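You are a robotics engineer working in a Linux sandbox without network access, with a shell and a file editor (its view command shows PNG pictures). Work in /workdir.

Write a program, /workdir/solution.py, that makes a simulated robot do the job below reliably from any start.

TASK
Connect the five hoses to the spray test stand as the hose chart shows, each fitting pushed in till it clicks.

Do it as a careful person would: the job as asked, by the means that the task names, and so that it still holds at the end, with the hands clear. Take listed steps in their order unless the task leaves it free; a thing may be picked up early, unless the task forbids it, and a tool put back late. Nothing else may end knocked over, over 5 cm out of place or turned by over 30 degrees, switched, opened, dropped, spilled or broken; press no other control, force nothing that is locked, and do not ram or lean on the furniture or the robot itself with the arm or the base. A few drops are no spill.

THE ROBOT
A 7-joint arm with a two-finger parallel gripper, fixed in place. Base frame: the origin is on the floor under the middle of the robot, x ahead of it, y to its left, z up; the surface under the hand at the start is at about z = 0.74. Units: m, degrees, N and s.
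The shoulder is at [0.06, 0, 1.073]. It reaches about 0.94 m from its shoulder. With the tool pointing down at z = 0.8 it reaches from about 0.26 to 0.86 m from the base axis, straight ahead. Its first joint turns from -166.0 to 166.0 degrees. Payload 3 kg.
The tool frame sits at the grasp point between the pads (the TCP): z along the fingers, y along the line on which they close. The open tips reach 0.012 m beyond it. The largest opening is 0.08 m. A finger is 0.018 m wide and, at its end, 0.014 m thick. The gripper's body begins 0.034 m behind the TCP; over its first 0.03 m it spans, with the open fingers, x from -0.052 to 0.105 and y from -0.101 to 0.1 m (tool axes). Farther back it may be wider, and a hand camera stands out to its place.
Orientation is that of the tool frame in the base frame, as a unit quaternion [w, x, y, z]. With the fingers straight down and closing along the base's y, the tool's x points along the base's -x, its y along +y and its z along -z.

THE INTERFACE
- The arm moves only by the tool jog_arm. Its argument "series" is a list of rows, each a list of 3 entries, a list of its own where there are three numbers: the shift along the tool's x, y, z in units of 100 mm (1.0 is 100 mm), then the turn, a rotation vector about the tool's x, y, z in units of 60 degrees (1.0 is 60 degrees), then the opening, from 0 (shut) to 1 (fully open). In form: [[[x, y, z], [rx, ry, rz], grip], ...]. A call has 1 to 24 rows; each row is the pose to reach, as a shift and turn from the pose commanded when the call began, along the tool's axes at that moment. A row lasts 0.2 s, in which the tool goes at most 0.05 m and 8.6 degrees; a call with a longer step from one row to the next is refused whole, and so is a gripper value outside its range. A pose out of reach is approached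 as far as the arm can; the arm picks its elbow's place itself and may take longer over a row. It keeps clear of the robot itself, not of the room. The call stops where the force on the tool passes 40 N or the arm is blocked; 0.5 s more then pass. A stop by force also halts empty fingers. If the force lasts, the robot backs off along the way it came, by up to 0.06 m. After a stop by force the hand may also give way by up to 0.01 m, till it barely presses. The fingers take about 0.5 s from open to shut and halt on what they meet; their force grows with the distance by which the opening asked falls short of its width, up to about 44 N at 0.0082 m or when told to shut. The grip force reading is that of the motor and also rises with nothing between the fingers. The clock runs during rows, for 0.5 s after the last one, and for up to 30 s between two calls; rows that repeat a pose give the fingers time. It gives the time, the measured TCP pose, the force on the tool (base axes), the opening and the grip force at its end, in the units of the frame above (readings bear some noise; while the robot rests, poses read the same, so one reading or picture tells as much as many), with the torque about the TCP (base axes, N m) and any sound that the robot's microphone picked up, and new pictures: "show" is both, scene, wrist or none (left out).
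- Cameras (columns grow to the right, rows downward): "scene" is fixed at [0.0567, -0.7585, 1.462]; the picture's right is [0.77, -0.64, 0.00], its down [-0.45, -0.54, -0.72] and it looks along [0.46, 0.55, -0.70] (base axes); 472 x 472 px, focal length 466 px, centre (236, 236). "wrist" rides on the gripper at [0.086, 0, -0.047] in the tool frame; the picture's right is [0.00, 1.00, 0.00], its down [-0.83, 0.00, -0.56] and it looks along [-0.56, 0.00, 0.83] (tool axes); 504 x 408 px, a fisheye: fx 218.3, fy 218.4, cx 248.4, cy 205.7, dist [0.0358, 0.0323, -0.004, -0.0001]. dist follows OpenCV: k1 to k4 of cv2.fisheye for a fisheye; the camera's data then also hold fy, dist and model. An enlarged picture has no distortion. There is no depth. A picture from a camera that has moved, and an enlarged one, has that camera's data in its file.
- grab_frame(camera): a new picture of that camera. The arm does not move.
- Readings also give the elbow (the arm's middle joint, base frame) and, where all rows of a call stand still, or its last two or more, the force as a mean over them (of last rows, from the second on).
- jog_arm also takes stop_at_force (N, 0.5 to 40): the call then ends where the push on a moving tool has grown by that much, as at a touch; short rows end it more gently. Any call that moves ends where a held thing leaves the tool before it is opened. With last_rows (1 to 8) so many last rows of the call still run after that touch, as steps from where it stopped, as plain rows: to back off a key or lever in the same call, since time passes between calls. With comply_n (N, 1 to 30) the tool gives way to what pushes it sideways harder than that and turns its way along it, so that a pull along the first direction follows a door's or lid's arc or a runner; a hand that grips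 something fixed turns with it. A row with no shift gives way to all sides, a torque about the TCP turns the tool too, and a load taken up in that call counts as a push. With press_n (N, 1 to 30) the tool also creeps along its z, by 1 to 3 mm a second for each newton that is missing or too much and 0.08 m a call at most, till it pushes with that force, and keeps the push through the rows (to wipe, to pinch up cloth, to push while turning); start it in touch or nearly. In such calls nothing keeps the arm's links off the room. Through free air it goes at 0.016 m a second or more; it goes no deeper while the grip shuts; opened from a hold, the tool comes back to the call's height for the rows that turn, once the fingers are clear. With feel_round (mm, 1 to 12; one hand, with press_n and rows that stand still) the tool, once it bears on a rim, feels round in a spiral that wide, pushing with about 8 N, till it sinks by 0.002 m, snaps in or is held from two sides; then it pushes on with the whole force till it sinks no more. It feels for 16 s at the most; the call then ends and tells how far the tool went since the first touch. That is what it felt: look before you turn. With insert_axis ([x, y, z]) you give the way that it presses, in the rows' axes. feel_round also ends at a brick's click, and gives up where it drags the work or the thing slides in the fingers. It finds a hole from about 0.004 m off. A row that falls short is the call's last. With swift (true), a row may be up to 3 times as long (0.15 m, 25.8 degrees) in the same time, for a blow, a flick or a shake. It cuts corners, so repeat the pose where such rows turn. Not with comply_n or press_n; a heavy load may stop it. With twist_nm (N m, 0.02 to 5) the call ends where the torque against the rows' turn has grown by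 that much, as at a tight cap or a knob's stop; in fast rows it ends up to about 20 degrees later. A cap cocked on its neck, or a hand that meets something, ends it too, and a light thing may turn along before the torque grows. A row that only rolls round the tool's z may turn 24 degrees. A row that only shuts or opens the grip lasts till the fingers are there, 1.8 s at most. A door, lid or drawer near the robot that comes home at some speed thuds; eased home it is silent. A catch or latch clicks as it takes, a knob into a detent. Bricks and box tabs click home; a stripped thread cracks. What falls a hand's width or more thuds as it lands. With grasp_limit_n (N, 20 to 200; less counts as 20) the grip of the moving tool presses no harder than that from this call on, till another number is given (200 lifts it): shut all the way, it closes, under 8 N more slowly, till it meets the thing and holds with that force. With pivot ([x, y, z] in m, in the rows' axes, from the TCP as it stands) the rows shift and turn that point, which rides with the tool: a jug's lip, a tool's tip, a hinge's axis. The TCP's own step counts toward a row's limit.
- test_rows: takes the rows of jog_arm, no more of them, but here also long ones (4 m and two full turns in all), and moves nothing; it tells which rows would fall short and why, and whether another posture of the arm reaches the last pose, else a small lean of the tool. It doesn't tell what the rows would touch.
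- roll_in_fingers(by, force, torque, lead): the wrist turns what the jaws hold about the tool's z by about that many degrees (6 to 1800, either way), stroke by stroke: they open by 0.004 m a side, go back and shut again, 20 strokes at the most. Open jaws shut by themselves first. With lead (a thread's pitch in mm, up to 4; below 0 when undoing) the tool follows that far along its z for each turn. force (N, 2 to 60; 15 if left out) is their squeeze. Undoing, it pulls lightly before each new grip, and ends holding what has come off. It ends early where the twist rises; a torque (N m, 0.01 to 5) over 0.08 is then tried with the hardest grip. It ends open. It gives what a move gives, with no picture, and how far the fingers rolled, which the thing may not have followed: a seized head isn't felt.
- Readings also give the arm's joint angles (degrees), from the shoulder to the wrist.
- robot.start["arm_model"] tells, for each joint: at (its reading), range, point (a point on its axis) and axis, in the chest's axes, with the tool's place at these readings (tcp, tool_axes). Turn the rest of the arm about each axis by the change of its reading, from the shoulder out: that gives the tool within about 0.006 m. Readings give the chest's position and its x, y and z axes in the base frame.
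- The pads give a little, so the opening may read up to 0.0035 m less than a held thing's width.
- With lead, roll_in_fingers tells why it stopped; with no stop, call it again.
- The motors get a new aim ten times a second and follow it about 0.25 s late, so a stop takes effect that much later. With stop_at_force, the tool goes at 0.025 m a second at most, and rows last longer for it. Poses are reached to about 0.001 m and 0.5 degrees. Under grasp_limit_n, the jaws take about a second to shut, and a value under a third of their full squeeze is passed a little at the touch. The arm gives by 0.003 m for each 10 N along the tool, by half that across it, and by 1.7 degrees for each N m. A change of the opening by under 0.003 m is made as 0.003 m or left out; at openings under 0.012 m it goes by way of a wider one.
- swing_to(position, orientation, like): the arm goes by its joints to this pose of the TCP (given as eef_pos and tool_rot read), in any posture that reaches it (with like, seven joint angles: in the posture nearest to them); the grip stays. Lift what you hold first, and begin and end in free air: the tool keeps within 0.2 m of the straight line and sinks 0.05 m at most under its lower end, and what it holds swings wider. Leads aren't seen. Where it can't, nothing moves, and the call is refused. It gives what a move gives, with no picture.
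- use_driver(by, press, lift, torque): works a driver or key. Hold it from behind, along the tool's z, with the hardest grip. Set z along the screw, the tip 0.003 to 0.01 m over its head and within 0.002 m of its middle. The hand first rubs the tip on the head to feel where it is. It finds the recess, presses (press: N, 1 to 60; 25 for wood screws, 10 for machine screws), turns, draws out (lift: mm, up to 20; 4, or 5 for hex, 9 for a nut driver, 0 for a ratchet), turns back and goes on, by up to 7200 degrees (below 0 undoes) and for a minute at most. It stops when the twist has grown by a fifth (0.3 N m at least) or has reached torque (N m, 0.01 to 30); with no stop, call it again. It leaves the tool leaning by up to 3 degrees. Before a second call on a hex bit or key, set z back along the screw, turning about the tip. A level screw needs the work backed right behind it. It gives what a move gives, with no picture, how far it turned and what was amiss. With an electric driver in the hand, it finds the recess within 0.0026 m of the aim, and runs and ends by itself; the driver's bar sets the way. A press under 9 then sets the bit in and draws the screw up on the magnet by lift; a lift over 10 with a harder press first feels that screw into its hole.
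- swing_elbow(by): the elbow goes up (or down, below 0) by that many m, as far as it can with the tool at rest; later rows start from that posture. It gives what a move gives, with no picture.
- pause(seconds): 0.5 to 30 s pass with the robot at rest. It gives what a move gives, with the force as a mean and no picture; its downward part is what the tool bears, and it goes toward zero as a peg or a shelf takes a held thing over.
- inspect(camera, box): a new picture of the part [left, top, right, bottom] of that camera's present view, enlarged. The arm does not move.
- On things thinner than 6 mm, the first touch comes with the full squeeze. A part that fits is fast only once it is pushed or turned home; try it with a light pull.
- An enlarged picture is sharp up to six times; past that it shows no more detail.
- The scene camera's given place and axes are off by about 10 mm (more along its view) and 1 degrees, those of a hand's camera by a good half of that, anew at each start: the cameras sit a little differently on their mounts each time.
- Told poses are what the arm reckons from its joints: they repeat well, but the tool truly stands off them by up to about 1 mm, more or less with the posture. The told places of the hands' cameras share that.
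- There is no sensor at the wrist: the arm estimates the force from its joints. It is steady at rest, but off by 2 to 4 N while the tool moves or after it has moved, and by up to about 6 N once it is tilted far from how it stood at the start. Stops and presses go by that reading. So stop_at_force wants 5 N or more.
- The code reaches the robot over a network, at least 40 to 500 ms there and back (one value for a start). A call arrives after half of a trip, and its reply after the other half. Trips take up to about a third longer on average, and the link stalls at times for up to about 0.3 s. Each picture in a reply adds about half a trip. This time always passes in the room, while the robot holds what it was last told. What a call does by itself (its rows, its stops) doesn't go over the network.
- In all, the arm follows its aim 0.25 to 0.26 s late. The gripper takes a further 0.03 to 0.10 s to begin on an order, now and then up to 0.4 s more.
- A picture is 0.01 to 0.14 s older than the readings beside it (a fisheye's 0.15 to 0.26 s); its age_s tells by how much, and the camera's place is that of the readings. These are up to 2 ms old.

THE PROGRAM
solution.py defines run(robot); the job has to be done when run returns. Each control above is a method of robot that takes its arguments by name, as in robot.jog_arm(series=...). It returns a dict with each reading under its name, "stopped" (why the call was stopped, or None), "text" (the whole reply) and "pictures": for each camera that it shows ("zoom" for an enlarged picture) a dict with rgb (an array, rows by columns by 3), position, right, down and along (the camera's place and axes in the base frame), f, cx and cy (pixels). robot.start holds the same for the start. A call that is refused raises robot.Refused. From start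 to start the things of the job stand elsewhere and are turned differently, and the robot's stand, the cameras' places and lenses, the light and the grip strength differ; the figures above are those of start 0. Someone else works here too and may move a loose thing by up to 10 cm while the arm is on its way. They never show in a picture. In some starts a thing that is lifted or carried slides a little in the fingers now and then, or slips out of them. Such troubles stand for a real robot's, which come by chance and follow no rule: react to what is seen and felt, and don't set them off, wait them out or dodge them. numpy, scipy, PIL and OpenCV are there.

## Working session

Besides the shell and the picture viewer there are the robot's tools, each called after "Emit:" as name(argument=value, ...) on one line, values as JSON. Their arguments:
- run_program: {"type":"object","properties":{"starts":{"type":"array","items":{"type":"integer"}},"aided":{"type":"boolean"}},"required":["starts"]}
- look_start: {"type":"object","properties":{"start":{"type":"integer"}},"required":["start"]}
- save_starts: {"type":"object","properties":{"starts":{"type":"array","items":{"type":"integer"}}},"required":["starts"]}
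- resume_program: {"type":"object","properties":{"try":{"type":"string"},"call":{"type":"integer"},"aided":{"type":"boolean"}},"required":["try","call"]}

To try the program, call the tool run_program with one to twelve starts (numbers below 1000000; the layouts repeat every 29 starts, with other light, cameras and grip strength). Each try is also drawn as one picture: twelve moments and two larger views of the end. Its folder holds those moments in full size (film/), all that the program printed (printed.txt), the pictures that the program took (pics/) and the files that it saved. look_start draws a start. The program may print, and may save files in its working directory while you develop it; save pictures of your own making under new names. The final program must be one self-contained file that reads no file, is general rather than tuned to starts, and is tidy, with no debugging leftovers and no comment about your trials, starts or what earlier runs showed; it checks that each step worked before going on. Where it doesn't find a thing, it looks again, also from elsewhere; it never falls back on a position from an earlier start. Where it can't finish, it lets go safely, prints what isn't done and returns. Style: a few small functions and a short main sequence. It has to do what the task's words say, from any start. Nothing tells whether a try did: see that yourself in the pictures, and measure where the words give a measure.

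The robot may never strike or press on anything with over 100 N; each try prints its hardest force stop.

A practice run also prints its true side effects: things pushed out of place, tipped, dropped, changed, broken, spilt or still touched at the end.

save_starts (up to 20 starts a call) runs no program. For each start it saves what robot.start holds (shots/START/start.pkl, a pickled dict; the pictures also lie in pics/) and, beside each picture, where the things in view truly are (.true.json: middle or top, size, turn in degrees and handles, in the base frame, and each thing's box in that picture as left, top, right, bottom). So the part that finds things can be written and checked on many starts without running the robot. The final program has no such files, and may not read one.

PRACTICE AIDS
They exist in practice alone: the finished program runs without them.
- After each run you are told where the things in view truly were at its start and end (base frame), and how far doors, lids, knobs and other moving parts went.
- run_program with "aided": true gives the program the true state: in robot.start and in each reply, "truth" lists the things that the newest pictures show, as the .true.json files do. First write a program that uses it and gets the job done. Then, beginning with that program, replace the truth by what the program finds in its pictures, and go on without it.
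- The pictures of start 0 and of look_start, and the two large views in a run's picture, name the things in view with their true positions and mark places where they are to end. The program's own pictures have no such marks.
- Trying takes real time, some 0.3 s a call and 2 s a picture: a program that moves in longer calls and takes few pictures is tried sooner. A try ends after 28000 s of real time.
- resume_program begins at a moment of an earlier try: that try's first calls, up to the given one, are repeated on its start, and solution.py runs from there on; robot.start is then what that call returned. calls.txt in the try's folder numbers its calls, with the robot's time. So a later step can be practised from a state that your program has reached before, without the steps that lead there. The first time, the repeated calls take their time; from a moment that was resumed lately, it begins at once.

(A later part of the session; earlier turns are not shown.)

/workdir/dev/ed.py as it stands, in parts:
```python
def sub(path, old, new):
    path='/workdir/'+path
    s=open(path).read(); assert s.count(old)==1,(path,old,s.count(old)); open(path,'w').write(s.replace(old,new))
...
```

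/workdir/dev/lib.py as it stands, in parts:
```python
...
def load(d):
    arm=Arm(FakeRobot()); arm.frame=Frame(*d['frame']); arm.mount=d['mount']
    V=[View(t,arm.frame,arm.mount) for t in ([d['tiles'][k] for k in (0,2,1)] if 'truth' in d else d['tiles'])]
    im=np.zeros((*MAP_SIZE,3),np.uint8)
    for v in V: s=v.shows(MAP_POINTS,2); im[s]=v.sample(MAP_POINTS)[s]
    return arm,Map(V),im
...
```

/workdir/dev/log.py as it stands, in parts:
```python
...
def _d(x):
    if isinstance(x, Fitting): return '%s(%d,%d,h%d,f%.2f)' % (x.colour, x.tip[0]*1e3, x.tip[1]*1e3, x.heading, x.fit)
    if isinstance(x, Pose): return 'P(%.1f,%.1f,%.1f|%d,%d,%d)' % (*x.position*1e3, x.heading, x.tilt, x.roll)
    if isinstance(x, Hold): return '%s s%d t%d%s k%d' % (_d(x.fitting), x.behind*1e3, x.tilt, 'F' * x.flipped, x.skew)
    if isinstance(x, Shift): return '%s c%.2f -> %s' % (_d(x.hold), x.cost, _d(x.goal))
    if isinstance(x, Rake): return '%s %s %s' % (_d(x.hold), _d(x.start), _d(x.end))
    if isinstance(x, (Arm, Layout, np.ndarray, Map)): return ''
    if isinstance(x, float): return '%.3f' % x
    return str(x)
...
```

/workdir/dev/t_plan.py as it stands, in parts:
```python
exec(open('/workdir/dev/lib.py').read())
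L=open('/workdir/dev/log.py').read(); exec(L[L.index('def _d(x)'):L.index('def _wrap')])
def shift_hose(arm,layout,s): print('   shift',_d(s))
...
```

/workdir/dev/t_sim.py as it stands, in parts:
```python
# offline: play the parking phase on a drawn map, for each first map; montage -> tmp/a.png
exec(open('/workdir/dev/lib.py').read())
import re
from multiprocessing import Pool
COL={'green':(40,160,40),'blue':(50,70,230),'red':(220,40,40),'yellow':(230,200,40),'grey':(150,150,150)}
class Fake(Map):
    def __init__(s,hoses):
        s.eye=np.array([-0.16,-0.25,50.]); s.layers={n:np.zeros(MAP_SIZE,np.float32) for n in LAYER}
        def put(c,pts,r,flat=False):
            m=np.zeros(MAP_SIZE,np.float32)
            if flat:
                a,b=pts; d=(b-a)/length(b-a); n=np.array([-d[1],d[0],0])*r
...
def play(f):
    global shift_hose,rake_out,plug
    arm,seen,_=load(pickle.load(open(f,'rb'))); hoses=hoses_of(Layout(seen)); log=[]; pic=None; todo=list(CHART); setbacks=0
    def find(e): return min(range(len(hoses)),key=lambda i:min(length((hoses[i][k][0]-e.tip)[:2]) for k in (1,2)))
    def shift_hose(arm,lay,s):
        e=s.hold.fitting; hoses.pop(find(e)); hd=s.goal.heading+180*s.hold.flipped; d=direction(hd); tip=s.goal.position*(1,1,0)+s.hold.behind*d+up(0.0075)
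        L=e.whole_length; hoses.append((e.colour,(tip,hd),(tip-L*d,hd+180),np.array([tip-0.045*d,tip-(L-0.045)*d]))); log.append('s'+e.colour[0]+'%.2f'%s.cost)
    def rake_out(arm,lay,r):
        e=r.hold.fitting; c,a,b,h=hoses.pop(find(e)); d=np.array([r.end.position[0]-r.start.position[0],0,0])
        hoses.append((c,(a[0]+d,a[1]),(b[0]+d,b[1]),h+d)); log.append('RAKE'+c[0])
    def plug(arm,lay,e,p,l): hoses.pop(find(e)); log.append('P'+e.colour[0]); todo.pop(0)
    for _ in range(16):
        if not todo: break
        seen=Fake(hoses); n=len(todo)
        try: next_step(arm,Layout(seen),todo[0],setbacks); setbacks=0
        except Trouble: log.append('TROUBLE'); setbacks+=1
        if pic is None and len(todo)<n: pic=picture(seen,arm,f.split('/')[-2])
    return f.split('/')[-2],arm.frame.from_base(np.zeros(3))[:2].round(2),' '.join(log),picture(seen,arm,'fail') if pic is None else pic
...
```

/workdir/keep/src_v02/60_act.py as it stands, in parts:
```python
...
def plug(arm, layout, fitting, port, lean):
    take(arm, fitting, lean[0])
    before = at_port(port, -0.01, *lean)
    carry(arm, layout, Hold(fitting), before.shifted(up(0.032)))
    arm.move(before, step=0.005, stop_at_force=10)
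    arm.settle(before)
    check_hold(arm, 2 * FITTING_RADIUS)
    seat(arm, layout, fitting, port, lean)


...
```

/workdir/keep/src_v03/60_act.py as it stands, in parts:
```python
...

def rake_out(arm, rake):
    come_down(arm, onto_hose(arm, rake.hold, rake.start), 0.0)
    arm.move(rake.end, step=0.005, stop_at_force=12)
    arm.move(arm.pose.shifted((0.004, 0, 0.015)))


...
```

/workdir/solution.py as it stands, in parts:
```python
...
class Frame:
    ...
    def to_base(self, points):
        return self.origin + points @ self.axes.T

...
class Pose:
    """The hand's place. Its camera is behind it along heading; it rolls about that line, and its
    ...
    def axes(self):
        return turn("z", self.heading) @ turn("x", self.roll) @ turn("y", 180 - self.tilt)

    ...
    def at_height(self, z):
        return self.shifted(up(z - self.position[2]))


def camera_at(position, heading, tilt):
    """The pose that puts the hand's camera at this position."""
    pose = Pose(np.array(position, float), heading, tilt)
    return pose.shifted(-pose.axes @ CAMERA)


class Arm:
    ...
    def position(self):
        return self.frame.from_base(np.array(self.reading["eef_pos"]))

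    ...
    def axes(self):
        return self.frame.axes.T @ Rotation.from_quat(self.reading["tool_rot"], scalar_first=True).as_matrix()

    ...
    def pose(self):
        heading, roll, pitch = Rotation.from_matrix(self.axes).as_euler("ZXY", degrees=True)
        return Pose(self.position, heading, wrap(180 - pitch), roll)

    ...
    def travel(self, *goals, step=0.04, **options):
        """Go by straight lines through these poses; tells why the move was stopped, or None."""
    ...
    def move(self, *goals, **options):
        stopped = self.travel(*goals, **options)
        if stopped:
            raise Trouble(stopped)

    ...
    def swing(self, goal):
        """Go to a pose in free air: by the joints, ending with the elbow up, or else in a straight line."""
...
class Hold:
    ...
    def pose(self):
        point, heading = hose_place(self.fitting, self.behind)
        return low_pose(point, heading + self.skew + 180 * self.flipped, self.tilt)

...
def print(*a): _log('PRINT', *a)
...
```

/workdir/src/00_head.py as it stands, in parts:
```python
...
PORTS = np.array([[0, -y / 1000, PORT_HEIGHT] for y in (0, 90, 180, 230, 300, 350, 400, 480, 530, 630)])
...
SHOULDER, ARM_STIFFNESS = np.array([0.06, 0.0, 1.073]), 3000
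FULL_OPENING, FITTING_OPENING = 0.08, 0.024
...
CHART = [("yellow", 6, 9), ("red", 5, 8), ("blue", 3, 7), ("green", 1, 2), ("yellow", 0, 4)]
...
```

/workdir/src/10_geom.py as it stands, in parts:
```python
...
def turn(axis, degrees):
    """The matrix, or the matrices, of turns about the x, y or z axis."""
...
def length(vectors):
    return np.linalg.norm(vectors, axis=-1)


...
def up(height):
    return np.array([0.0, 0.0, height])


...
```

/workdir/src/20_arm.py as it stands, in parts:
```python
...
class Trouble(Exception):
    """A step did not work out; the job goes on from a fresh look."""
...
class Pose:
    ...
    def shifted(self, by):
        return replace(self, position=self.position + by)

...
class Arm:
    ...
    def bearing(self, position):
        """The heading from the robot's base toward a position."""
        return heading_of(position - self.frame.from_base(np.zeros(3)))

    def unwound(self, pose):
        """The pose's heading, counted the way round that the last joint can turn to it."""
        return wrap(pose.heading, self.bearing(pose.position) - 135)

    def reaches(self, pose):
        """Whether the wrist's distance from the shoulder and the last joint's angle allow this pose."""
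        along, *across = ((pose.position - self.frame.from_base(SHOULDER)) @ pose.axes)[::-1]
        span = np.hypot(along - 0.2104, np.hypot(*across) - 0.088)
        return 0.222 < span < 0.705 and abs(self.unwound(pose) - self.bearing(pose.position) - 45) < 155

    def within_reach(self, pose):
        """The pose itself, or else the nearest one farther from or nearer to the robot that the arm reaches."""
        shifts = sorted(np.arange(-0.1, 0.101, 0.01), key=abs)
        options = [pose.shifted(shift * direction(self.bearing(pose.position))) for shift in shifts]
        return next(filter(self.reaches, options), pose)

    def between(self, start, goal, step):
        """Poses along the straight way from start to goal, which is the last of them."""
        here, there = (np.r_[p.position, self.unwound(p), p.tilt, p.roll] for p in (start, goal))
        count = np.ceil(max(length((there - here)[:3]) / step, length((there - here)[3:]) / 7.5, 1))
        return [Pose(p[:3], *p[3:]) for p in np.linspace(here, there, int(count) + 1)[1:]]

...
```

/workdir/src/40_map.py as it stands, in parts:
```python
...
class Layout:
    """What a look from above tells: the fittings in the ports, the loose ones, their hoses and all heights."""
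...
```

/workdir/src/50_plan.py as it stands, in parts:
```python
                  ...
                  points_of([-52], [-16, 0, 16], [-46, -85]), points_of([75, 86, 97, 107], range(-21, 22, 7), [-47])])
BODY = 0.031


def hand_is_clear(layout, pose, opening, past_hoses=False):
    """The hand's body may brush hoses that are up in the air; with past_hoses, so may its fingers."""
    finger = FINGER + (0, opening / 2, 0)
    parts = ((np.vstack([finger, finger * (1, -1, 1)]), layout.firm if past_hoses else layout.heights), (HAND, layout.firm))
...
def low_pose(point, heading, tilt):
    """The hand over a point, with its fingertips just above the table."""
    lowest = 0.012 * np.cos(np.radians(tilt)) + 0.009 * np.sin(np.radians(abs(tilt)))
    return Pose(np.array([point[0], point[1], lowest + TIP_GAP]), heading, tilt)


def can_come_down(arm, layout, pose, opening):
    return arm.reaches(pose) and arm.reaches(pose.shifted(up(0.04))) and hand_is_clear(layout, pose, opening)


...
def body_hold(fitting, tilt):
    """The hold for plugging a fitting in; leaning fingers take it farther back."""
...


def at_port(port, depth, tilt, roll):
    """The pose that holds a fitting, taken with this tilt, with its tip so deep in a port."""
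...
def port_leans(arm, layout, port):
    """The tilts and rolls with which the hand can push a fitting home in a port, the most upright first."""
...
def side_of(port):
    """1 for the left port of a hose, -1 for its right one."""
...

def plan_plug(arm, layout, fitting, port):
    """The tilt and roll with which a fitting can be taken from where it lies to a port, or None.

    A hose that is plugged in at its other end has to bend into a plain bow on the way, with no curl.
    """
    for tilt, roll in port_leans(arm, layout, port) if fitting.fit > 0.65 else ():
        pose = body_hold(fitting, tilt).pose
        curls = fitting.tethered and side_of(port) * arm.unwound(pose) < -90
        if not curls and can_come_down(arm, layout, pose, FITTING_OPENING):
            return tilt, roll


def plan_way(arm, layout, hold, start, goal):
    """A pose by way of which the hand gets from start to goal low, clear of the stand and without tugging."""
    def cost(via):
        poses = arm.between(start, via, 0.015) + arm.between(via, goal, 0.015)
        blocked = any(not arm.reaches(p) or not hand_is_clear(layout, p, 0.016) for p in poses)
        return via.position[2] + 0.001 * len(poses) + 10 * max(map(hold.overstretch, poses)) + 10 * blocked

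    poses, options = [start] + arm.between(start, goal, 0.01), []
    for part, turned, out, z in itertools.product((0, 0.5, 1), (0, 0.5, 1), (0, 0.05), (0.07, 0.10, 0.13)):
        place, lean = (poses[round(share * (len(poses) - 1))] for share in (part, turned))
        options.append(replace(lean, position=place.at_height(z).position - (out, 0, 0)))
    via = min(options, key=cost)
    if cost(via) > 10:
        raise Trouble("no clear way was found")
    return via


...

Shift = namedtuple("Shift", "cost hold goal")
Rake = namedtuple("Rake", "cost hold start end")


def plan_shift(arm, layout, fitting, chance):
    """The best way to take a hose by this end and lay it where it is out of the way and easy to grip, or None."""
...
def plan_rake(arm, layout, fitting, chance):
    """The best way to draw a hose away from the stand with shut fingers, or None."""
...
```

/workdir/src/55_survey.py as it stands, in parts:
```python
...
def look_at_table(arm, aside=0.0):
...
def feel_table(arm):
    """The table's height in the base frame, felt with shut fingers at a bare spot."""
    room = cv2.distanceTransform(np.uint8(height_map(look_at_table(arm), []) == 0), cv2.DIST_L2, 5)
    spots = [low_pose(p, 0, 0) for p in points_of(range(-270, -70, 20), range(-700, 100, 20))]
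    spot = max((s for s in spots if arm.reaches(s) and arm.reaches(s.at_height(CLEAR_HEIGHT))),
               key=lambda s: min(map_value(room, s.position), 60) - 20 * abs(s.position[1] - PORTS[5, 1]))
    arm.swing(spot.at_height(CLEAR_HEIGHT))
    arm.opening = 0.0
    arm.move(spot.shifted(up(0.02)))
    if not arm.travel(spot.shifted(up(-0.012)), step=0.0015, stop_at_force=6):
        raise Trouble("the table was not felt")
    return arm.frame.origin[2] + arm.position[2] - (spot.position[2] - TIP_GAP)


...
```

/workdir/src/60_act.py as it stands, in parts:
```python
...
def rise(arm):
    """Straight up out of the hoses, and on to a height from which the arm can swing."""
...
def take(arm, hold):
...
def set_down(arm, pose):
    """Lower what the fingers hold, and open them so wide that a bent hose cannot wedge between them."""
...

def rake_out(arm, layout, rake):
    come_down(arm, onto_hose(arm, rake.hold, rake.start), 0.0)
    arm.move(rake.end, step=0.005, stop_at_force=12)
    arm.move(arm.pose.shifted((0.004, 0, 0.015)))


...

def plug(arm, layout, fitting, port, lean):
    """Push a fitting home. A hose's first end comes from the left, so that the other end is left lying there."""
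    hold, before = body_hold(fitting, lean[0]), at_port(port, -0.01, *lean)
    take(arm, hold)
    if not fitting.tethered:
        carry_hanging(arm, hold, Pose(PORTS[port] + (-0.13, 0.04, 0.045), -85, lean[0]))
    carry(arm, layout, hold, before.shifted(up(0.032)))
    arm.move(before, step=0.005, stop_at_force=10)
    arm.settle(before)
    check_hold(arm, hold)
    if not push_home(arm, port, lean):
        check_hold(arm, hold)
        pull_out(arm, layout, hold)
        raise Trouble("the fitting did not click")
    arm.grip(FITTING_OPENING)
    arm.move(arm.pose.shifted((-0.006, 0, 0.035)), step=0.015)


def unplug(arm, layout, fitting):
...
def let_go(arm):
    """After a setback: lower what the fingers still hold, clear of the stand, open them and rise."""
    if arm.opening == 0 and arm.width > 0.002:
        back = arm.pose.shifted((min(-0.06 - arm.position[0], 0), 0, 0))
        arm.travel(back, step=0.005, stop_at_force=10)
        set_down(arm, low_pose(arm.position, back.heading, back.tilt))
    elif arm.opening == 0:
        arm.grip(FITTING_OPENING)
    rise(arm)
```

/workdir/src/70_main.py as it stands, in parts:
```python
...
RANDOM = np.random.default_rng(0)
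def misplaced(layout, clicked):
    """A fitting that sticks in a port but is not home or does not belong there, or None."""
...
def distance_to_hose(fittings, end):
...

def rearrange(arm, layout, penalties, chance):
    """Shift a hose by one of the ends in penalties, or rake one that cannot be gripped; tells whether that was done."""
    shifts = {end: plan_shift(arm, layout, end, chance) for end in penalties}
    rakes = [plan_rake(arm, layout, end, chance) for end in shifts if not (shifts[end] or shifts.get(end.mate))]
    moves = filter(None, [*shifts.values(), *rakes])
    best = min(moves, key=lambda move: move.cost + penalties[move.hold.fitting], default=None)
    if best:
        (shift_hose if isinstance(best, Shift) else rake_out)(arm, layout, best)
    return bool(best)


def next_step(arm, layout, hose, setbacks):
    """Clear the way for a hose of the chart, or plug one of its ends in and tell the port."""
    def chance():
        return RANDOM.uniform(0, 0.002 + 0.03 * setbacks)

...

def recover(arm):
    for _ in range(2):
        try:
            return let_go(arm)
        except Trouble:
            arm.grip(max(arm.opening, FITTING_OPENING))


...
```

View /workdir/runs/026_start107/film.png

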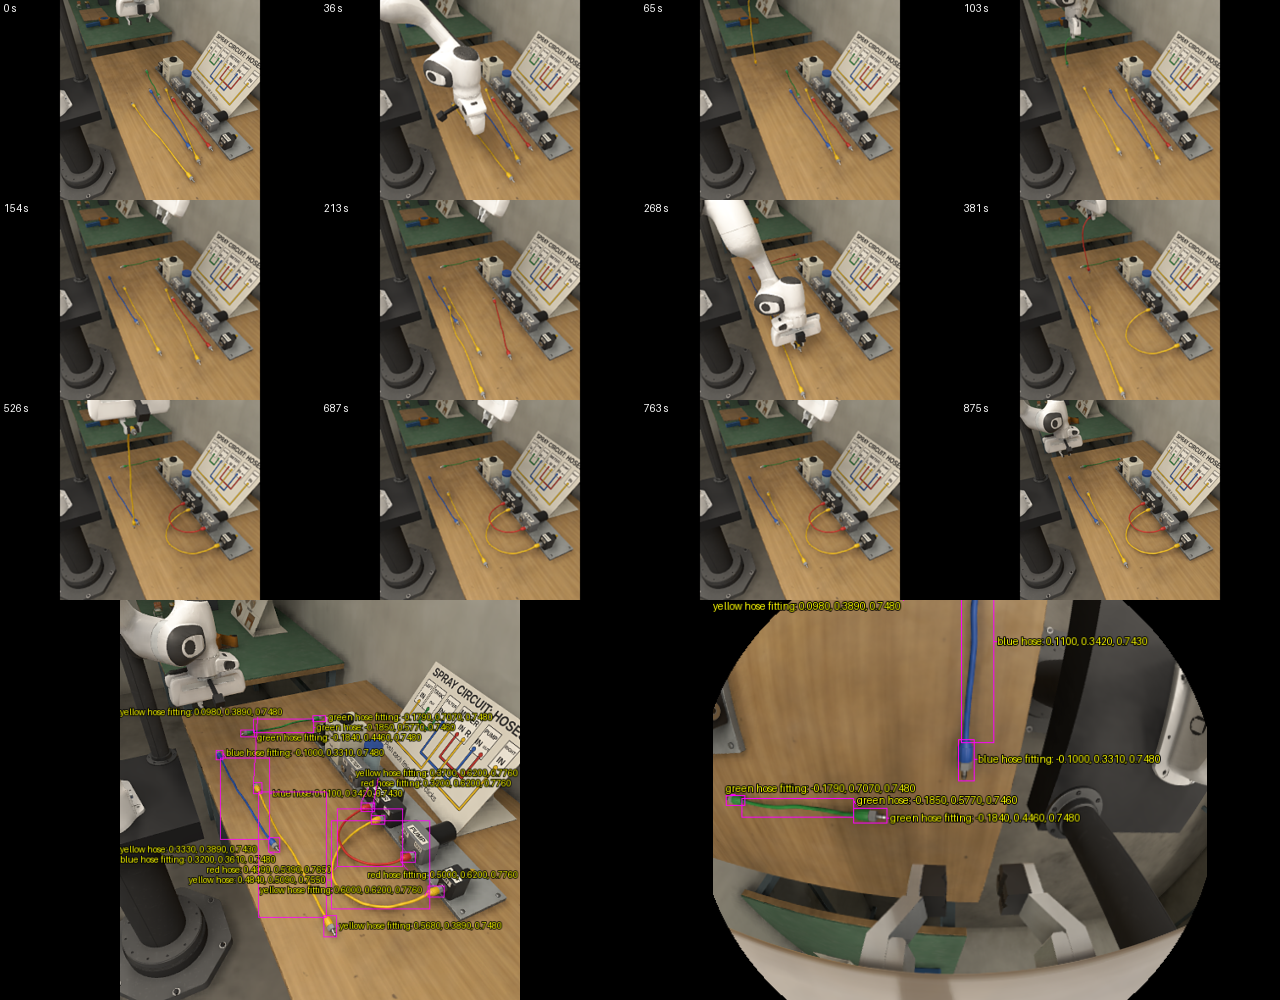

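```bash
cd /workdir; cat > dev/e11.py <<'E'

def run(robot):
    import pickle, re
    arm = Arm(robot); arm.frame = Frame(np.array([-0.0302, 0.6296, 0.741]), 90.07)
    arm.swing(Pose(np.array([-0.15, -0.1, 0.17]), 0, 0))
    def test(*goals):
        rows = [[((p.position - arm.position) @ arm.axes * 10).tolist(), (Rotation.from_matrix(arm.axes.T @ p.axes).as_rotvec(degrees=True) / 60).tolist(), 0.3] for p in goals]
        return robot.test_rows(series=rows)
    r = test(Pose(np.array([-0.298, 0.06, 0.17]), 94, 0), Pose(np.array([-0.298, 0.06, 0.013]), 94, 0)); print(r)
    r = test(Pose(np.array([-0.2, 0.06, 0.17]), 94, 0), Pose(np.array([-0.2, 0.06, 0.013]), 94, 0)); print(r)
    res = {}
    for h in (90, 0, -90, 170):
        print('heading', h)
        for x in np.arange(-0.16, -0.365, -0.02):
            line = ''
            for y in np.arange(0.34, -0.3, -0.04):
                t = test(Pose(np.array([-0.15, y, 0.17]), h, 0), Pose(np.array([x, y, 0.17]), h, 0), Pose(np.array([x, y, 0.013]), h, 0))['text']
                res[h, round(x, 3), round(y, 3)] = t
                line += '#' if 'short' in t and 'no row' not in t.lower() else '.'
            print('%.2f' % x, line)
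    pickle.dump(res, open('reach.pkl', 'wb'))
E
cat src/*.py dev/e11.py > solution.py
```

```text
(no output)
```

Emit:
resume_program(try="026_start107", call=36)

```text
start 107: the program ran to its end; ended at 82 s after 707 calls; force stops 0; side effects: none; picture: runs/027_start107/film.png
truly, at the start (base frame, m): green hose middle [0.057, 0.552, 0.744]; green hose fitting middle [-0.072, 0.567, 0.748], turned -64.0 degrees; green hose fitting middle [0.187, 0.536, 0.748], turned -65.0 degrees; blue hose middle [0.334, 0.514, 0.743]; blue hose fitting middle [0.123, 0.513, 0.748], turned -80.0 degrees; blue hose fitting middle [0.544, 0.516, 0.748], turned -81.0 degrees; red hose middle [0.409, 0.597, 0.743]; red hose fitting middle [0.238, 0.597, 0.748], turned -76.0 degrees; red hose fitting middle [0.579, 0.597, 0.748], turned -74.0 degrees; yellow hose middle [0.38, 0.558, 0.743]; yellow hose fitting middle [0.148, 0.599, 0.748], turned -95.0 degrees; yellow hose fitting middle [0.612, 0.516, 0.748], turned -94.0 degrees; yellow hose middle [0.428, 0.417, 0.743]; yellow hose fitting middle [0.195, 0.384, 0.748], turned -77.0 degrees; yellow hose fitting middle [0.661, 0.45, 0.748], turned -76.0 degrees
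truly, at the end (base frame, m): green hose middle [0.057, 0.552, 0.744]; green hose fitting middle [-0.072, 0.567, 0.748], turned -64.0 degrees; green hose fitting middle [0.187, 0.536, 0.748], turned -65.0 degrees; blue hose middle [0.334, 0.514, 0.743]; blue hose fitting middle [0.123, 0.513, 0.748], turned -80.0 degrees; blue hose fitting middle [0.544, 0.516, 0.748], turned -81.0 degrees; red hose middle [0.409, 0.597, 0.743]; red hose fitting middle [0.238, 0.597, 0.748], turned -76.0 degrees; red hose fitting middle [0.579, 0.597, 0.748], turned -74.0 degrees; yellow hose middle [0.38, 0.558, 0.743]; yellow hose fitting middle [0.148, 0.599, 0.748], turned -95.0 degrees; yellow hose fitting middle [0.612, 0.516, 0.748], turned -94.0 degrees; yellow hose middle [0.428, 0.417, 0.743]; yellow hose fitting middle [0.195, 0.384, 0.748], turned -77.0 degrees; yellow hose fitting middle [0.661, 0.45, 0.748], turned -76.0 degrees
{'stopped': None, 'text': 'every row is in reach', 'every row is in reach': '', 'pictures': {}}
{'stopped': None, 'text': 'every row is in reach', 'every row is in reach': '', 'pictures': {}}
heading 90
-0.16 ................
-0.18 ................
-0.20 ................
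-0.22 ................
-0.24 ................
-0.26 ................
-0.28 ................
-0.30 ...#............
-0.32 ..###...........
-0.34 .######...##....
-0.36 .######.######..
heading 0
-0.16 ................
-0.18 ................
-0.20 ................
-0.22 ................
-0.24 ................
-0.26 ................
-0.28 ................
-0.30 ..####..........
-0.32 .#####..........
-0.34 #######...##....
-0.36 #######.######..
heading -90
-0.16 #####...........
-0.18 ######..........
-0.20 ######..........
-0.22 ######..........
-0.24 ######..........
-0.26 #######.........
-0.28 ########........
-0.30 ########........
-0.32 #########.......
-0.34 #########.##....
-0.36 ##############..
heading 170
-0.16 ................
-0.18 ................
-0.20 ................
-0.22 ................
-0.24 ................
-0.26 ................
-0.28 ................
-0.30 ................
-0.32 ..###...........
-0.34 .####.....##....
-0.36 .####..#######..
```

```bash
cd /workdir; python - <<'E'
import pickle
r=pickle.load(open('runs/027_start107/reach.pkl','rb'))
from collections import Counter
import re
c=Counter(re.sub(r'[-\d.]+','N',t) for t in r.values())
for k,v in c.most_common(12): print(v,k[:500])
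print(r[90,-0.3,0.22]); print(r[-90,-0.2,0.22]); print(r[0,-0.34,-0.06])
E
cat > dev/e12.py <<'E'

def run(robot):
    arm = Arm(robot); arm.frame = Frame(np.array([-0.0302, 0.6296, 0.741]), 90.07)
    over = camera_at((-0.16, -0.25, 0.52), 0, -25)
    def state(tag, r=None): print(tag, r, arm.reading['joint angles'], arm.reading['elbow'], arm.position.round(3), [l for l in arm.reading['text'].split('\n') if 'reach' in l])
    def sw(goal, like):
        q = Rotation.from_matrix(arm.frame.axes @ goal.axes).as_quat(scalar_first=True)
        try:
            k = dict(like=like) if like else {}
            arm.reading = robot.swing_to(position=arm.frame.to_base(goal.position).tolist(), orientation=q.tolist(), **k)
            return True
        except robot.Refused as e:
            print('refused', like, e)
    for g in (Pose(np.array([-0.296, 0.06, 0.17]), 94, 0), Pose(np.array([-0.26, 0.12, 0.17]), 90, 0)):
        for mode in ('as is', 'free', 'via', 'lean'):
            arm.swing(over); print('---', mode)
            try:
                if mode == 'as is': arm.swing(g)
                if mode == 'free': sw(g, None)
                if mode == 'lean': sw(g, [75, 30, 45, 130, -45, 35, -30])
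                if mode == 'via': arm.swing(Pose(np.array([-0.15, -0.1, 0.17]), g.heading, 0)); arm.move(g)
                state('over')
                state('down', arm.travel(g.at_height(0.03)))
                arm.travel(arm.pose.at_height(0.17))
            except Trouble as e: state('trouble', e)
E
cat src/*.py dev/e12.py > solution.py
```

```text
543 every row is in reach
44 would fall short: row N, N, N (row N: the arm would meet the robot's body; short by N m and N degrees; another posture of the arm reaches the last pose)
40 would fall short: row N, N (row N: the arm would meet the robot's body; short by N m and N degrees; another posture of the arm reaches the last pose)
30 would fall short: row N (row N: the arm would meet the robot's body; short by N m and N degrees; another posture of the arm reaches the last pose)
30 would fall short: row N, N (row N: the arm would meet the robot's body; short by N m and N degrees; no clear posture reaches the last pose from here; it does with the tool turned by [N, N, N] degrees about the base axes)
15 would fall short: row N (row N: joint N at its end (N is at the shoulder); short by N m and N degrees; another posture of the arm reaches the last pose)
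1 would fall short: row N (row N: the arm would meet the robot's body; short by N m and N degrees; no clear posture reaches the last pose from here; it does with the tool turned by [N, N, N] degrees about the base axes)
1 would fall short: row N, N (row N: joint N, N at its end (N is at the shoulder); short by N m and N degrees; another posture of the arm reaches the last pose)
would fall short: row 2 (row 2: the arm would meet the robot's body; short by 0.009 m and 0.0 degrees; another posture of the arm reaches the last pose)
would fall short: row 1, 2, 3 (row 1: the arm would meet the robot's body; short by 0.006 m and 2.0 degrees; another posture of the arm reaches the last pose)
would fall short: row 3 (row 3: joint 4 at its end (1 is at the shoulder); short by 0.055 m and 0.0 degrees; another posture of the arm reaches the last pose)
```

Emit:
resume_program(try="026_start107", call=36)

```text
start 107: the program ran to its end; ended at 134 s after 36 calls; force stops 0; side effects: none; picture: runs/028_start107/film.png
truly, at the start (base frame, m): green hose middle [0.057, 0.552, 0.744]; green hose fitting middle [-0.072, 0.567, 0.748], turned -64.0 degrees; green hose fitting middle [0.187, 0.536, 0.748], turned -65.0 degrees; blue hose middle [0.334, 0.514, 0.743]; blue hose fitting middle [0.123, 0.513, 0.748], turned -80.0 degrees; blue hose fitting middle [0.544, 0.516, 0.748], turned -81.0 degrees; red hose middle [0.409, 0.597, 0.743]; red hose fitting middle [0.238, 0.597, 0.748], turned -76.0 degrees; red hose fitting middle [0.579, 0.597, 0.748], turned -74.0 degrees; yellow hose middle [0.38, 0.558, 0.743]; yellow hose fitting middle [0.148, 0.599, 0.748], turned -95.0 degrees; yellow hose fitting middle [0.612, 0.516, 0.748], turned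 -94.0 degrees; yellow hose middle [0.428, 0.417, 0.743]; yellow hose fitting middle [0.195, 0.384, 0.748], turned -77.0 degrees; yellow hose fitting middle [0.661, 0.45, 0.748], turned -76.0 degrees
truly, at the end (base frame, m): green hose middle [0.057, 0.552, 0.744]; green hose fitting middle [-0.072, 0.567, 0.748], turned -64.0 degrees; green hose fitting middle [0.187, 0.536, 0.748], turned -65.0 degrees; blue hose middle [0.334, 0.514, 0.743]; blue hose fitting middle [0.123, 0.513, 0.748], turned -80.0 degrees; blue hose fitting middle [0.544, 0.516, 0.748], turned -81.0 degrees; red hose middle [0.409, 0.597, 0.743]; red hose fitting middle [0.238, 0.597, 0.748], turned -76.0 degrees; red hose fitting middle [0.579, 0.597, 0.748], turned -74.0 degrees; yellow hose middle [0.38, 0.558, 0.743]; yellow hose fitting middle [0.148, 0.599, 0.748], turned -95.0 degrees; yellow hose fitting middle [0.612, 0.516, 0.748], turned -94.0 degrees; yellow hose middle [0.428, 0.417, 0.743]; yellow hose fitting middle [0.195, 0.384, 0.748], turned -77.0 degrees; yellow hose fitting middle [0.661, 0.45, 0.748], turned -76.0 degrees
--- as is
over None [148.3, -17.5, -37.9, 161.5, -18.9, 33.8, -56.8] [0.114, 0.026, 1.3942] [-0.297  0.06   0.171] []
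down a pose is out of reach [155.4, -13.3, -45.5, 161.9, -19.3, 29.0, -56.4] [0.0999, 0.0469, 1.3941] [-0.297  0.06   0.148] ["out of reach, approached as far as the arm can: row 1 (row 1: the arm would meet the robot's body; short by 0.012 m and 0.0 degrees)"]
--- free
over None [-28.3, 17.6, 138.4, 161.1, -21.3, 34.1, -54.9] [0.1181, 0.0308, 1.393] [-0.296  0.06   0.17 ] []
down None [45.2, 32.1, 52.6, 152.4, -75.4, 25.4, -16.6] [0.1612, 0.1951, 1.3139] [-0.297  0.06   0.03 ] []
--- via
over None [-7.2, 28.2, 114.5, 159.1, -40.9, 41.1, -40.4] [0.188, 0.0599, 1.368] [-0.295  0.061  0.171] []
down None [60.3, 24.1, 39.8, 153.8, -64.1, 16.5, -23.6] [0.1068, 0.1881, 1.3361] [-0.296  0.061  0.03 ] []
--- lean
refused [75, 30, 45, 130, -45, 35, -30] it found no way there; nothing moved
over None [93.3, 16.9, -21.4, 78.8, -1.8, 109.2, -19.0] [0.081, 0.167, 1.3531] [-0.102 -0.25   0.441] []
down None [102.0, 16.3, 6.7, 158.8, -23.5, 5.4, -52.0] [0.0161, 0.162, 1.353] [-0.296  0.061  0.03 ] []
--- as is
over None [21.0, 32.4, 94.6, 147.6, -47.7, 46.5, -26.2] [0.1829, 0.1351, 1.3439] [-0.259  0.121  0.171] []
down None [54.7, 38.5, 53.1, 143.0, -70.9, 31.5, -11.6] [0.142, 0.23, 1.29] [-0.261  0.12   0.03 ] []
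--- free
over None [24.7, 64.2, 94.1, 144.9, -71.4, 71.6, -12.8] [0.282, 0.192, 1.2161] [-0.26  0.12  0.17] []
down None [35.7, 68.3, 70.4, 141.5, -91.0, 60.9, -6.5] [0.2621, 0.24, 1.1642] [-0.26   0.121  0.03 ] []
--- via
over None [5.9, 10.6, 111.6, 150.7, -17.9, 34.6, -47.4] [0.0799, 0.079, 1.3892] [-0.26   0.121  0.169] []
down None [68.3, 29.7, 40.8, 144.3, -57.8, 22.4, -18.8] [0.0881, 0.2159, 1.316] [-0.259  0.12   0.03 ] []
--- lean
refused [75, 30, 45, 130, -45, 35, -30] it found no way there; nothing moved
over None [93.0, 16.8, -21.2, 78.7, -1.7, 109.3, -18.7] [0.0809, 0.1669, 1.3529] [-0.102 -0.25   0.441] []
down None [104.4, 20.8, 11.0, 149.1, -21.1, 11.4, -45.0] [-0.0019, 0.178, 1.3401] [-0.263  0.12   0.029] []
```

```bash
cd /workdir; cat > tmp/p.py <<'E'
exec(open('/workdir/dev/ed.py').read())
sub('src/20_arm.py', between('src/20_arm.py', '    def reaches', '    def within_reach'), '''    def reaches(self, pose):
        """Whether the arm's length, its last joint's range and the mast behind its shoulder allow this pose."""
        place = self.frame.to_base(pose.position)
        along, *across = ((place - SHOULDER) @ self.frame.axes @ pose.axes)[::-1]
        span = np.hypot(along - 0.2104, np.hypot(*across) - 0.088)
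        by_mast = place[0] < 0 and abs(place[1]) < 0.42
        return 0.222 < span < 0.705 and abs(self.unwound(pose) - self.bearing(pose.position) - 45) < 155 and not by_mast

''')
sub('src/55_survey.py', '''    arm.move(spot.shifted(up(0.02)))
    if not arm.travel(spot.shifted(up(-0.012)), step=0.0015, stop_at_force=6):''', '''    arm.move(spot.shifted(up(0.04)))
    arm.move(spot.shifted(up(0.01)), step=0.01)
    if not arm.travel(spot.shifted(up(-0.011)), step=0.001, stop_at_force=6):''')
sub('src/50_plan.py', '''Shift = namedtuple("Shift", "cost hold goal")
Rake = namedtuple("Rake", "cost hold start end")


''', '')
sub('src/50_plan.py', '''BODY = 0.031
''', '''BODY = 0.031

Plug = namedtuple("Plug", "hold port lean")
Shift = namedtuple("Shift", "cost hold goal")
Rake = namedtuple("Rake", "cost hold start end")
''')
sub('src/50_plan.py', between('src/50_plan.py', 'def plan_plug', 'def plan_way'), '''def plan_plug(arm, layout, fitting, port):
    """A way to take a fitting from where it lies to a port, or None.

    A hose that is plugged in at its other end has to bend into a plain bow on the way, with no curl.
    """
    for tilt, roll in port_leans(arm, layout, port) if fitting.fit > 0.65 else ():
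        hold = body_hold(fitting, tilt)
        curls = fitting.tethered and side_of(port) * arm.unwound(hold.pose) < -90
        if not curls and can_come_down(arm, layout, hold.pose, FITTING_OPENING):
            return Plug(hold, port, (tilt, roll))


''')
s = open('src/50_plan.py').read().replace('chance()', 'doubt(fitting)').replace('chance', 'doubt'); open('src/50_plan.py', 'w').write(s)
sub('src/60_act.py', 'def plug(arm, layout, fitting, port, lean):', 'def plug(arm, layout, hold, port, lean):')
sub('src/60_act.py', '''    hold, before = body_hold(fitting, lean[0]), at_port(port, -0.01, *lean)
    take(arm, hold)
    if not fitting.tethered:''', '''    before = at_port(port, -0.01, *lean)
    take(arm, hold)
    if not hold.fitting.tethered:''')
sub('src/60_act.py', 'def rake_out(arm, layout, rake):', 'def rake_out(arm, rake):')
sub('src/60_act.py', between('src/60_act.py', '    """After a setback', '    elif arm.opening'), '''    """After a setback: lay what the fingers still hold down before the stand, open them and rise."""
    if arm.opening == 0 and arm.width > 0.002:
        arm.travel(arm.pose.shifted((-0.15 - arm.position[0], 0, 0)), step=0.005, stop_at_force=10)
        (x, y, z), pose = arm.position, arm.pose
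        aside = np.clip(y + np.copysign(z, PORTS[3, 1] - y), -0.6, 0.2)
        set_down(arm, arm.within_reach(low_pose((x, aside), pose.heading, pose.tilt)))
''')
sub('src/70_main.py', between('src/70_main.py', 'def rearrange', 'def recover'), '''def plan_rearranging(arm, layout, penalties, doubt):
    """The best way to shift a hose by one of the ends in penalties, or to rake one that cannot be gripped, or None."""
    shifts = {end: plan_shift(arm, layout, end, doubt) for end in penalties}
    rakes = [plan_rake(arm, layout, end, doubt) for end in shifts if not (shifts[end] or shifts.get(end.mate))]
    return min(filter(None, [*shifts.values(), *rakes]), default=None,
               key=lambda step: step.cost + penalties[step.hold.fitting] + doubt(step.hold.fitting))


def plan_step(arm, layout, hose, tried):
    """The next step for a hose of the chart: clear the work area, plug an end in, or else make an end free.

    tried holds the places of the ends that were worked on since the last click.
    """
    def doubt(end):
        """A random cost that grows with each try at an end that stayed put, so that other ways get their turn."""
        tries = sum(length(end.tip - place) < 0.015 for place in tried)
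        return RANDOM.uniform(0, 0.002 + 0.15 * tries + 0.03 * max(len(tried) - 10, 0))

    colour, left, right = hose
    loose = [end for end in layout.loose if not end.tethered]
    blocking = list(filter(in_the_way, loose))
    port = left if right in layout.plugged else right
    ends = ([layout.plugged[begun].mate for begun in (left, right) if begun in layout.plugged]
            or [end for end in blocking if end.colour == colour] or [end for end in loose if end.colour == colour])
    ends.sort(key=lambda end: (-round((end.tip + end.mate.tip)[0], 3), end.tip[1]))
    if not any(set(blocking) <= {end, end.mate} for end in ends):
        wanted_last = {end: 0.5 * (end in ends and len(ends) == 2) for end in blocking if doubt(end) < 0.16}
        if step := plan_rearranging(arm, layout, wanted_last, doubt):
            return step
    for end in ends:
        if doubt(end) < 0.16 and (step := plan_plug(arm, layout, end, port)):
            return step
    nearest_first = {end: 5 * distance_to_hose(ends, end) for end in loose + ends if ends}
    if step := plan_rearranging(arm, layout, nearest_first, doubt):
        return step
    raise Trouble(f"the {colour} hose cannot be got at")


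def take_step(arm, layout, hose, clicked, tried):
    step = plan_step(arm, layout, hose, tried)
    tried.append(step.hold.fitting.tip)
    if isinstance(step, Shift):
        shift_hose(arm, layout, step)
    elif isinstance(step, Rake):
        rake_out(arm, step)
    else:
        plug(arm, layout, *step)
        clicked.add(step.port)
        tried.clear()


def connect_hoses(arm, clicked):
    """Look and take one step, over and over, till a look shows every port filled as the chart asks."""
    setbacks, tried = 0, []
    for _ in range(40):
        try:
            layout = Layout(look_at_table(arm, aside=(0, 0.05, -0.05)[setbacks // 2 % 3]), clicked)
            clicked &= set(layout.plugged)
            wrong, to_do = misplaced(layout, clicked), [hose for hose in CHART if not clicked.issuperset(hose[1:])]
            if wrong:
                clicked.discard(wrong.port)
                unplug(arm, layout, wrong)
            elif to_do:
                take_step(arm, layout, to_do[0], clicked, tried)
            else:
                return
            setbacks = 0
        except Trouble as trouble:
            print("Setback:", trouble)
            recover(arm)
            setbacks += 1
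        if setbacks > 12 or len(tried) > 30:
            return


''')
sub('dev/log.py', "    if isinstance(x, Shift)", "    if isinstance(x, Plug): return 'plug %s %s %s' % (_d(x.hold), x.port, x.lean)\n    if isinstance(x, Shift)")
s = open('dev/t_sim.py').read()
s = s.replace("def rake_out(arm,lay,r)", "def rake_out(arm,r)").replace("def plug(arm,lay,e,p,l): hoses", "def plug(arm,lay,h,p,l): e=h.fitting; hoses").replace("next_step(arm,Layout(seen),todo[0],setbacks)", "take_step(arm,Layout(seen),todo[0],set(),tried)").replace("setbacks=0\n    def find", "tried=[]; setbacks=0\n    def find").replace('Pool(4)', 'Pool(2)')
open('dev/t_sim.py', 'w').write(s)
open('dev/t_plan.py', 'w').write('''exec(open('/workdir/dev/lib.py').read())
L=open('/workdir/dev/log.py').read(); exec(L[L.index('def _d(x)'):L.index('def _wrap')])
for f in sys.argv[1:]:
    d=pickle.load(open(f,'rb')); arm,seen,im=load(d); lay=Layout(seen); t=time.time(); tried=[]
    print(f,len(lay.loose),list(lay.plugged))
    todo=[h for h in CHART if not set(lay.plugged).issuperset(h[1:])]
    for k in range(int(os.environ.get('N',1))):
        try: s=plan_step(arm,lay,todo[0],tried); tried.append(s.hold.fitting.tip); print('   ',_d(s),'%.1f s'%(time.time()-t)); t=time.time()
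        except Trouble as e: print('   ',e)
''')
sub('dev/lib.py', 'import pickle,', 'import os,pickle,')
E
python tmp/p.py; N=6 python dev/t_plan.py runs/026_start107/map0{06,22,32}.pkl runs/023_start77/map036.pkl;  time OMP_NUM_THREADS=1 python dev/t_sim.py
```

```text
runs/026_start107/map006.pkl 10 []
    blue(-115,-133,h86,f0.93) s31 t0 k0 c0.14 -> P(-300.0,-609.0,13.0|-90,0,0) 0.3 s
    blue(-115,-133,h86,f0.93) s69 t0 k0 c0.20 -> P(-290.0,-590.0,13.0|-90,0,0) 0.3 s
    blue(-115,-595,h-91,f0.89) s99 t-10 k0 c0.25 -> P(-300.0,-540.0,14.4|-90,-10,0) 0.3 s
    blue(-115,-133,h86,f0.93) s31 t0 k0 c0.25 -> P(-300.0,-609.0,13.0|-90,0,0) 0.3 s
    blue(-115,-595,h-91,f0.89) s99 t-10 k0 c0.38 -> P(-290.0,-580.0,14.4|-90,-10,0) 0.3 s
    yellow(-118,-662,h-100,f0.79) s31 t0 k0 c0.17 -> P(-300.0,-609.0,13.0|-90,0,0) 0.2 s
runs/026_start107/map022.pkl 6 [5, 6, 8, 9]
    yellow(-264,-209,h79,f0.86) s31 t0 k0 c0.17 -> P(-240.0,-569.0,13.0|-90,0,0) 0.2 s
    yellow(-302,-718,h-94,f0.77) s31 t0 k0 c0.17 -> P(-240.0,-569.0,13.0|-90,0,0) 0.3 s
    yellow(-302,-718,h-94,f0.77) s31 t-10 k0 c0.22 -> P(-240.0,-609.0,14.4|-90,-10,0) 0.3 s
    yellow(-264,-209,h79,f0.86) s31 t0 k0 c0.24 -> P(-240.0,-609.0,13.0|-90,0,0) 0.3 s
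    blue(-265,-370,h-82,f0.93) s99 t0 k0 c0.38 -> P(-10.7,189.3,13.0|45,0,0) 0.3 s
    yellow(-302,-718,h-94,f0.77) s69 t0F k-15 c0.27 -> P(-240.0,-630.0,13.0|90,0,0) 0.3 s
runs/026_start107/map032.pkl 6 [5, 6, 8, 9]
    blue(-265,-371,h-82,f0.92) s60 t0 k0 c0.14 -> P(17.6,227.6,13.0|45,0,0) 0.2 s
    yellow(-237,-107,h88,f0.88) s31 t0 k0 c0.17 -> P(-240.0,-569.0,13.0|-90,0,0) 0.3 s
    yellow(-241,-618,h-93,f0.78) s31 t0 k0 c0.17 -> P(-240.0,-569.0,13.0|-90,0,0) 0.3 s
    yellow(-241,-618,h-93,f0.78) s31 t0 k0 c0.20 -> P(-240.0,-569.0,13.0|-90,0,0) 0.3 s
    blue(-265,-371,h-82,f0.92) s60 t0 k0 c0.18 -> P(-2.4,247.6,13.0|45,0,0) 0.3 s
    blue(-265,-371,h-82,f0.92) s60 t10F k0 c0.25 -> P(-300.0,-500.0,14.4|90,10,0) 0.3 s
runs/023_start77/map036.pkl 8 [6, 9]
    blue(-283,-131,h-112,f0.92) s31 t0F k0 c0.18 -> P(-290.0,-529.0,13.0|90,0,0) 0.4 s
    blue(-283,-131,h-112,f0.92) s31 t0F k0 c0.22 -> P(-300.0,-529.0,13.0|90,0,0) 0.5 s
    blue(-283,-131,h-112,f0.92) s31 t-10F k0 c0.26 -> P(-300.0,-529.0,14.4|90,-10,0) 0.5 s
    green(-65,215,h49,f0.91) s31 t0 k0 c0.30 -> P(-108.0,240.1,13.0|75,0,0) 0.5 s
    green(-65,215,h49,f0.91) s31 t10 k0 c0.36 -> P(-120.0,259.0,14.4|90,10,0) 0.5 s
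    blue(-283,-131,h-112,f0.92) s31 t0F k0 c0.33 -> P(-280.0,-529.0,13.0|90,0,0) 0.5 s
021_start29 [-0.58 -0.08] sb0.09 sr0.20 RAKEg sg0.08 Py Pr Pb Pg Py
023_start59 [-0.63 -0.13] sy0.11 sr0.11 sb0.11 RAKEg sg0.10 Py Pr Pb Pg Py
023_start60 [-0.58 -0.08] sg0.05 sb0.07 RAKEr sr0.06 Py Pr Pb Pg Py
023_start61 [-0.58 -0.08] sg0.05 sy0.09 sr0.25 sb0.28 Py Pr Pb Pg Py
023_start62 [-0.58 -0.08] sb0.06 sr0.09 sg0.32 Py Pr Pb Pg Py
022_start34 [-0.58 -0.03] sg0.09 sy0.09 sy0.19 RAKEb sb0.07 RAKEr sr0.06 Py Pr Pb Pg Py
026_start93 [-0.73 -0.13] sy0.09 sb0.11 sg0.25 RAKEr sr0.17 Py Pr Pb Pg Py
023_start65 [-0.58 -0.08] sb0.22 sr0.26 sg0.37 Py Pr Pb Pg Py
026_start95 [-0.68 -0.03] sg0.25 sb0.33 sr0.44 RAKEy Py Pr Pb Pg Py
023_start67 [-0.58 -0.13] sr0.05 sy0.09 sb0.27 RAKEg sg0.06 Py Pr Pb Pg Py
022_start39 [-0.58  0.07] sr0.05 sb0.07 sg0.06 sy0.09 Py Pr Pb Pg Py
022_start40 [-0.63 -0.08] sy0.09 sr0.30 RAKEg sg0.05 RAKEb sb0.13 Py Pr Pb Pg Py
023_start70 [-0.58  0.02] sr0.08 sb0.07 RAKEg sg0.06 Py Pr Pb Pg Py
023_start71 [-0.63 -0.08] sy0.09 sr0.19 RAKEb sb0.10 RAKEg sg0.13 Py Pr Pb Pg Py
026_start101 [-0.58 -0.03] sg0.05 sr0.05 sb0.08 sy0.12 Py Pr Pb Pg Py
022_start44 [-0.63 -0.08] sg0.05 sy0.09 sr0.05 RAKEb sb0.18 Py Pr Pb Pg Py
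021_start16 [-0.58  0.02] sg0.05 sr0.08 sy0.09 RAKEb sb0.08 RAKEy Py Pr Pb Pg Py
026_start104 [-0.68 -0.08] sg0.06 sr0.14 sb0.17 Py Pr Pb Pg Py
023_start76 [-0.58 -0.08] sr0.05 sb0.07 sy0.11 RAKEg sg0.06 Py Pr Pb Pg Py
026_start106 [-0.73 -0.13] sg0.12 sr0.16 sb0.21 Py Pr Pb Pg Py
026_start107 [-0.63 -0.03] sy0.09 sg0.25 sb0.12 sy0.14 RAKEr sr0.21 Py Pr Pb Pg Py
026_start108 [-0.58  0.02] sg0.05 sb0.07 sy0.09 RAKEr sr0.06 RAKEy Py Pr Pb Pg Py
022_start51 [-0.58  0.02] sg0.09 sr0.18 RAKEb sb0.08 Py Pr Pb Pg Py
026_start110 [-0.68 -0.03] sb0.09 sr0.15 sy0.19 sg0.22 Py Pr Pb Pg Py
026_start111 [-0.58 -0.03] sb0.06 sr0.06 sy0.09 sg0.25 Py Pr Pb Pg Py
022_start54 [-0.68 -0.08] sy0.09 sb0.14 sg0.30 RAKEr sr0.14 Py Pr Pb Pg Py
026_start113 [-0.68 -0.08] sy0.09 sb0.14 RAKEr sr0.11 RAKEg sg0.09 Py Pr Pb Pg Py
026_start114 [-0.58  0.07] sr0.09 sb0.07 sy0.09 RAKEg sg0.06 Py Pr Pb Pg Py
026_start115 [-0.68 -0.08] sg0.05 sr0.14 sb0.17 Py Pr Pb Pg Py
real	2m48.861s
user	5m25.444s
sys	0m1.994s
```

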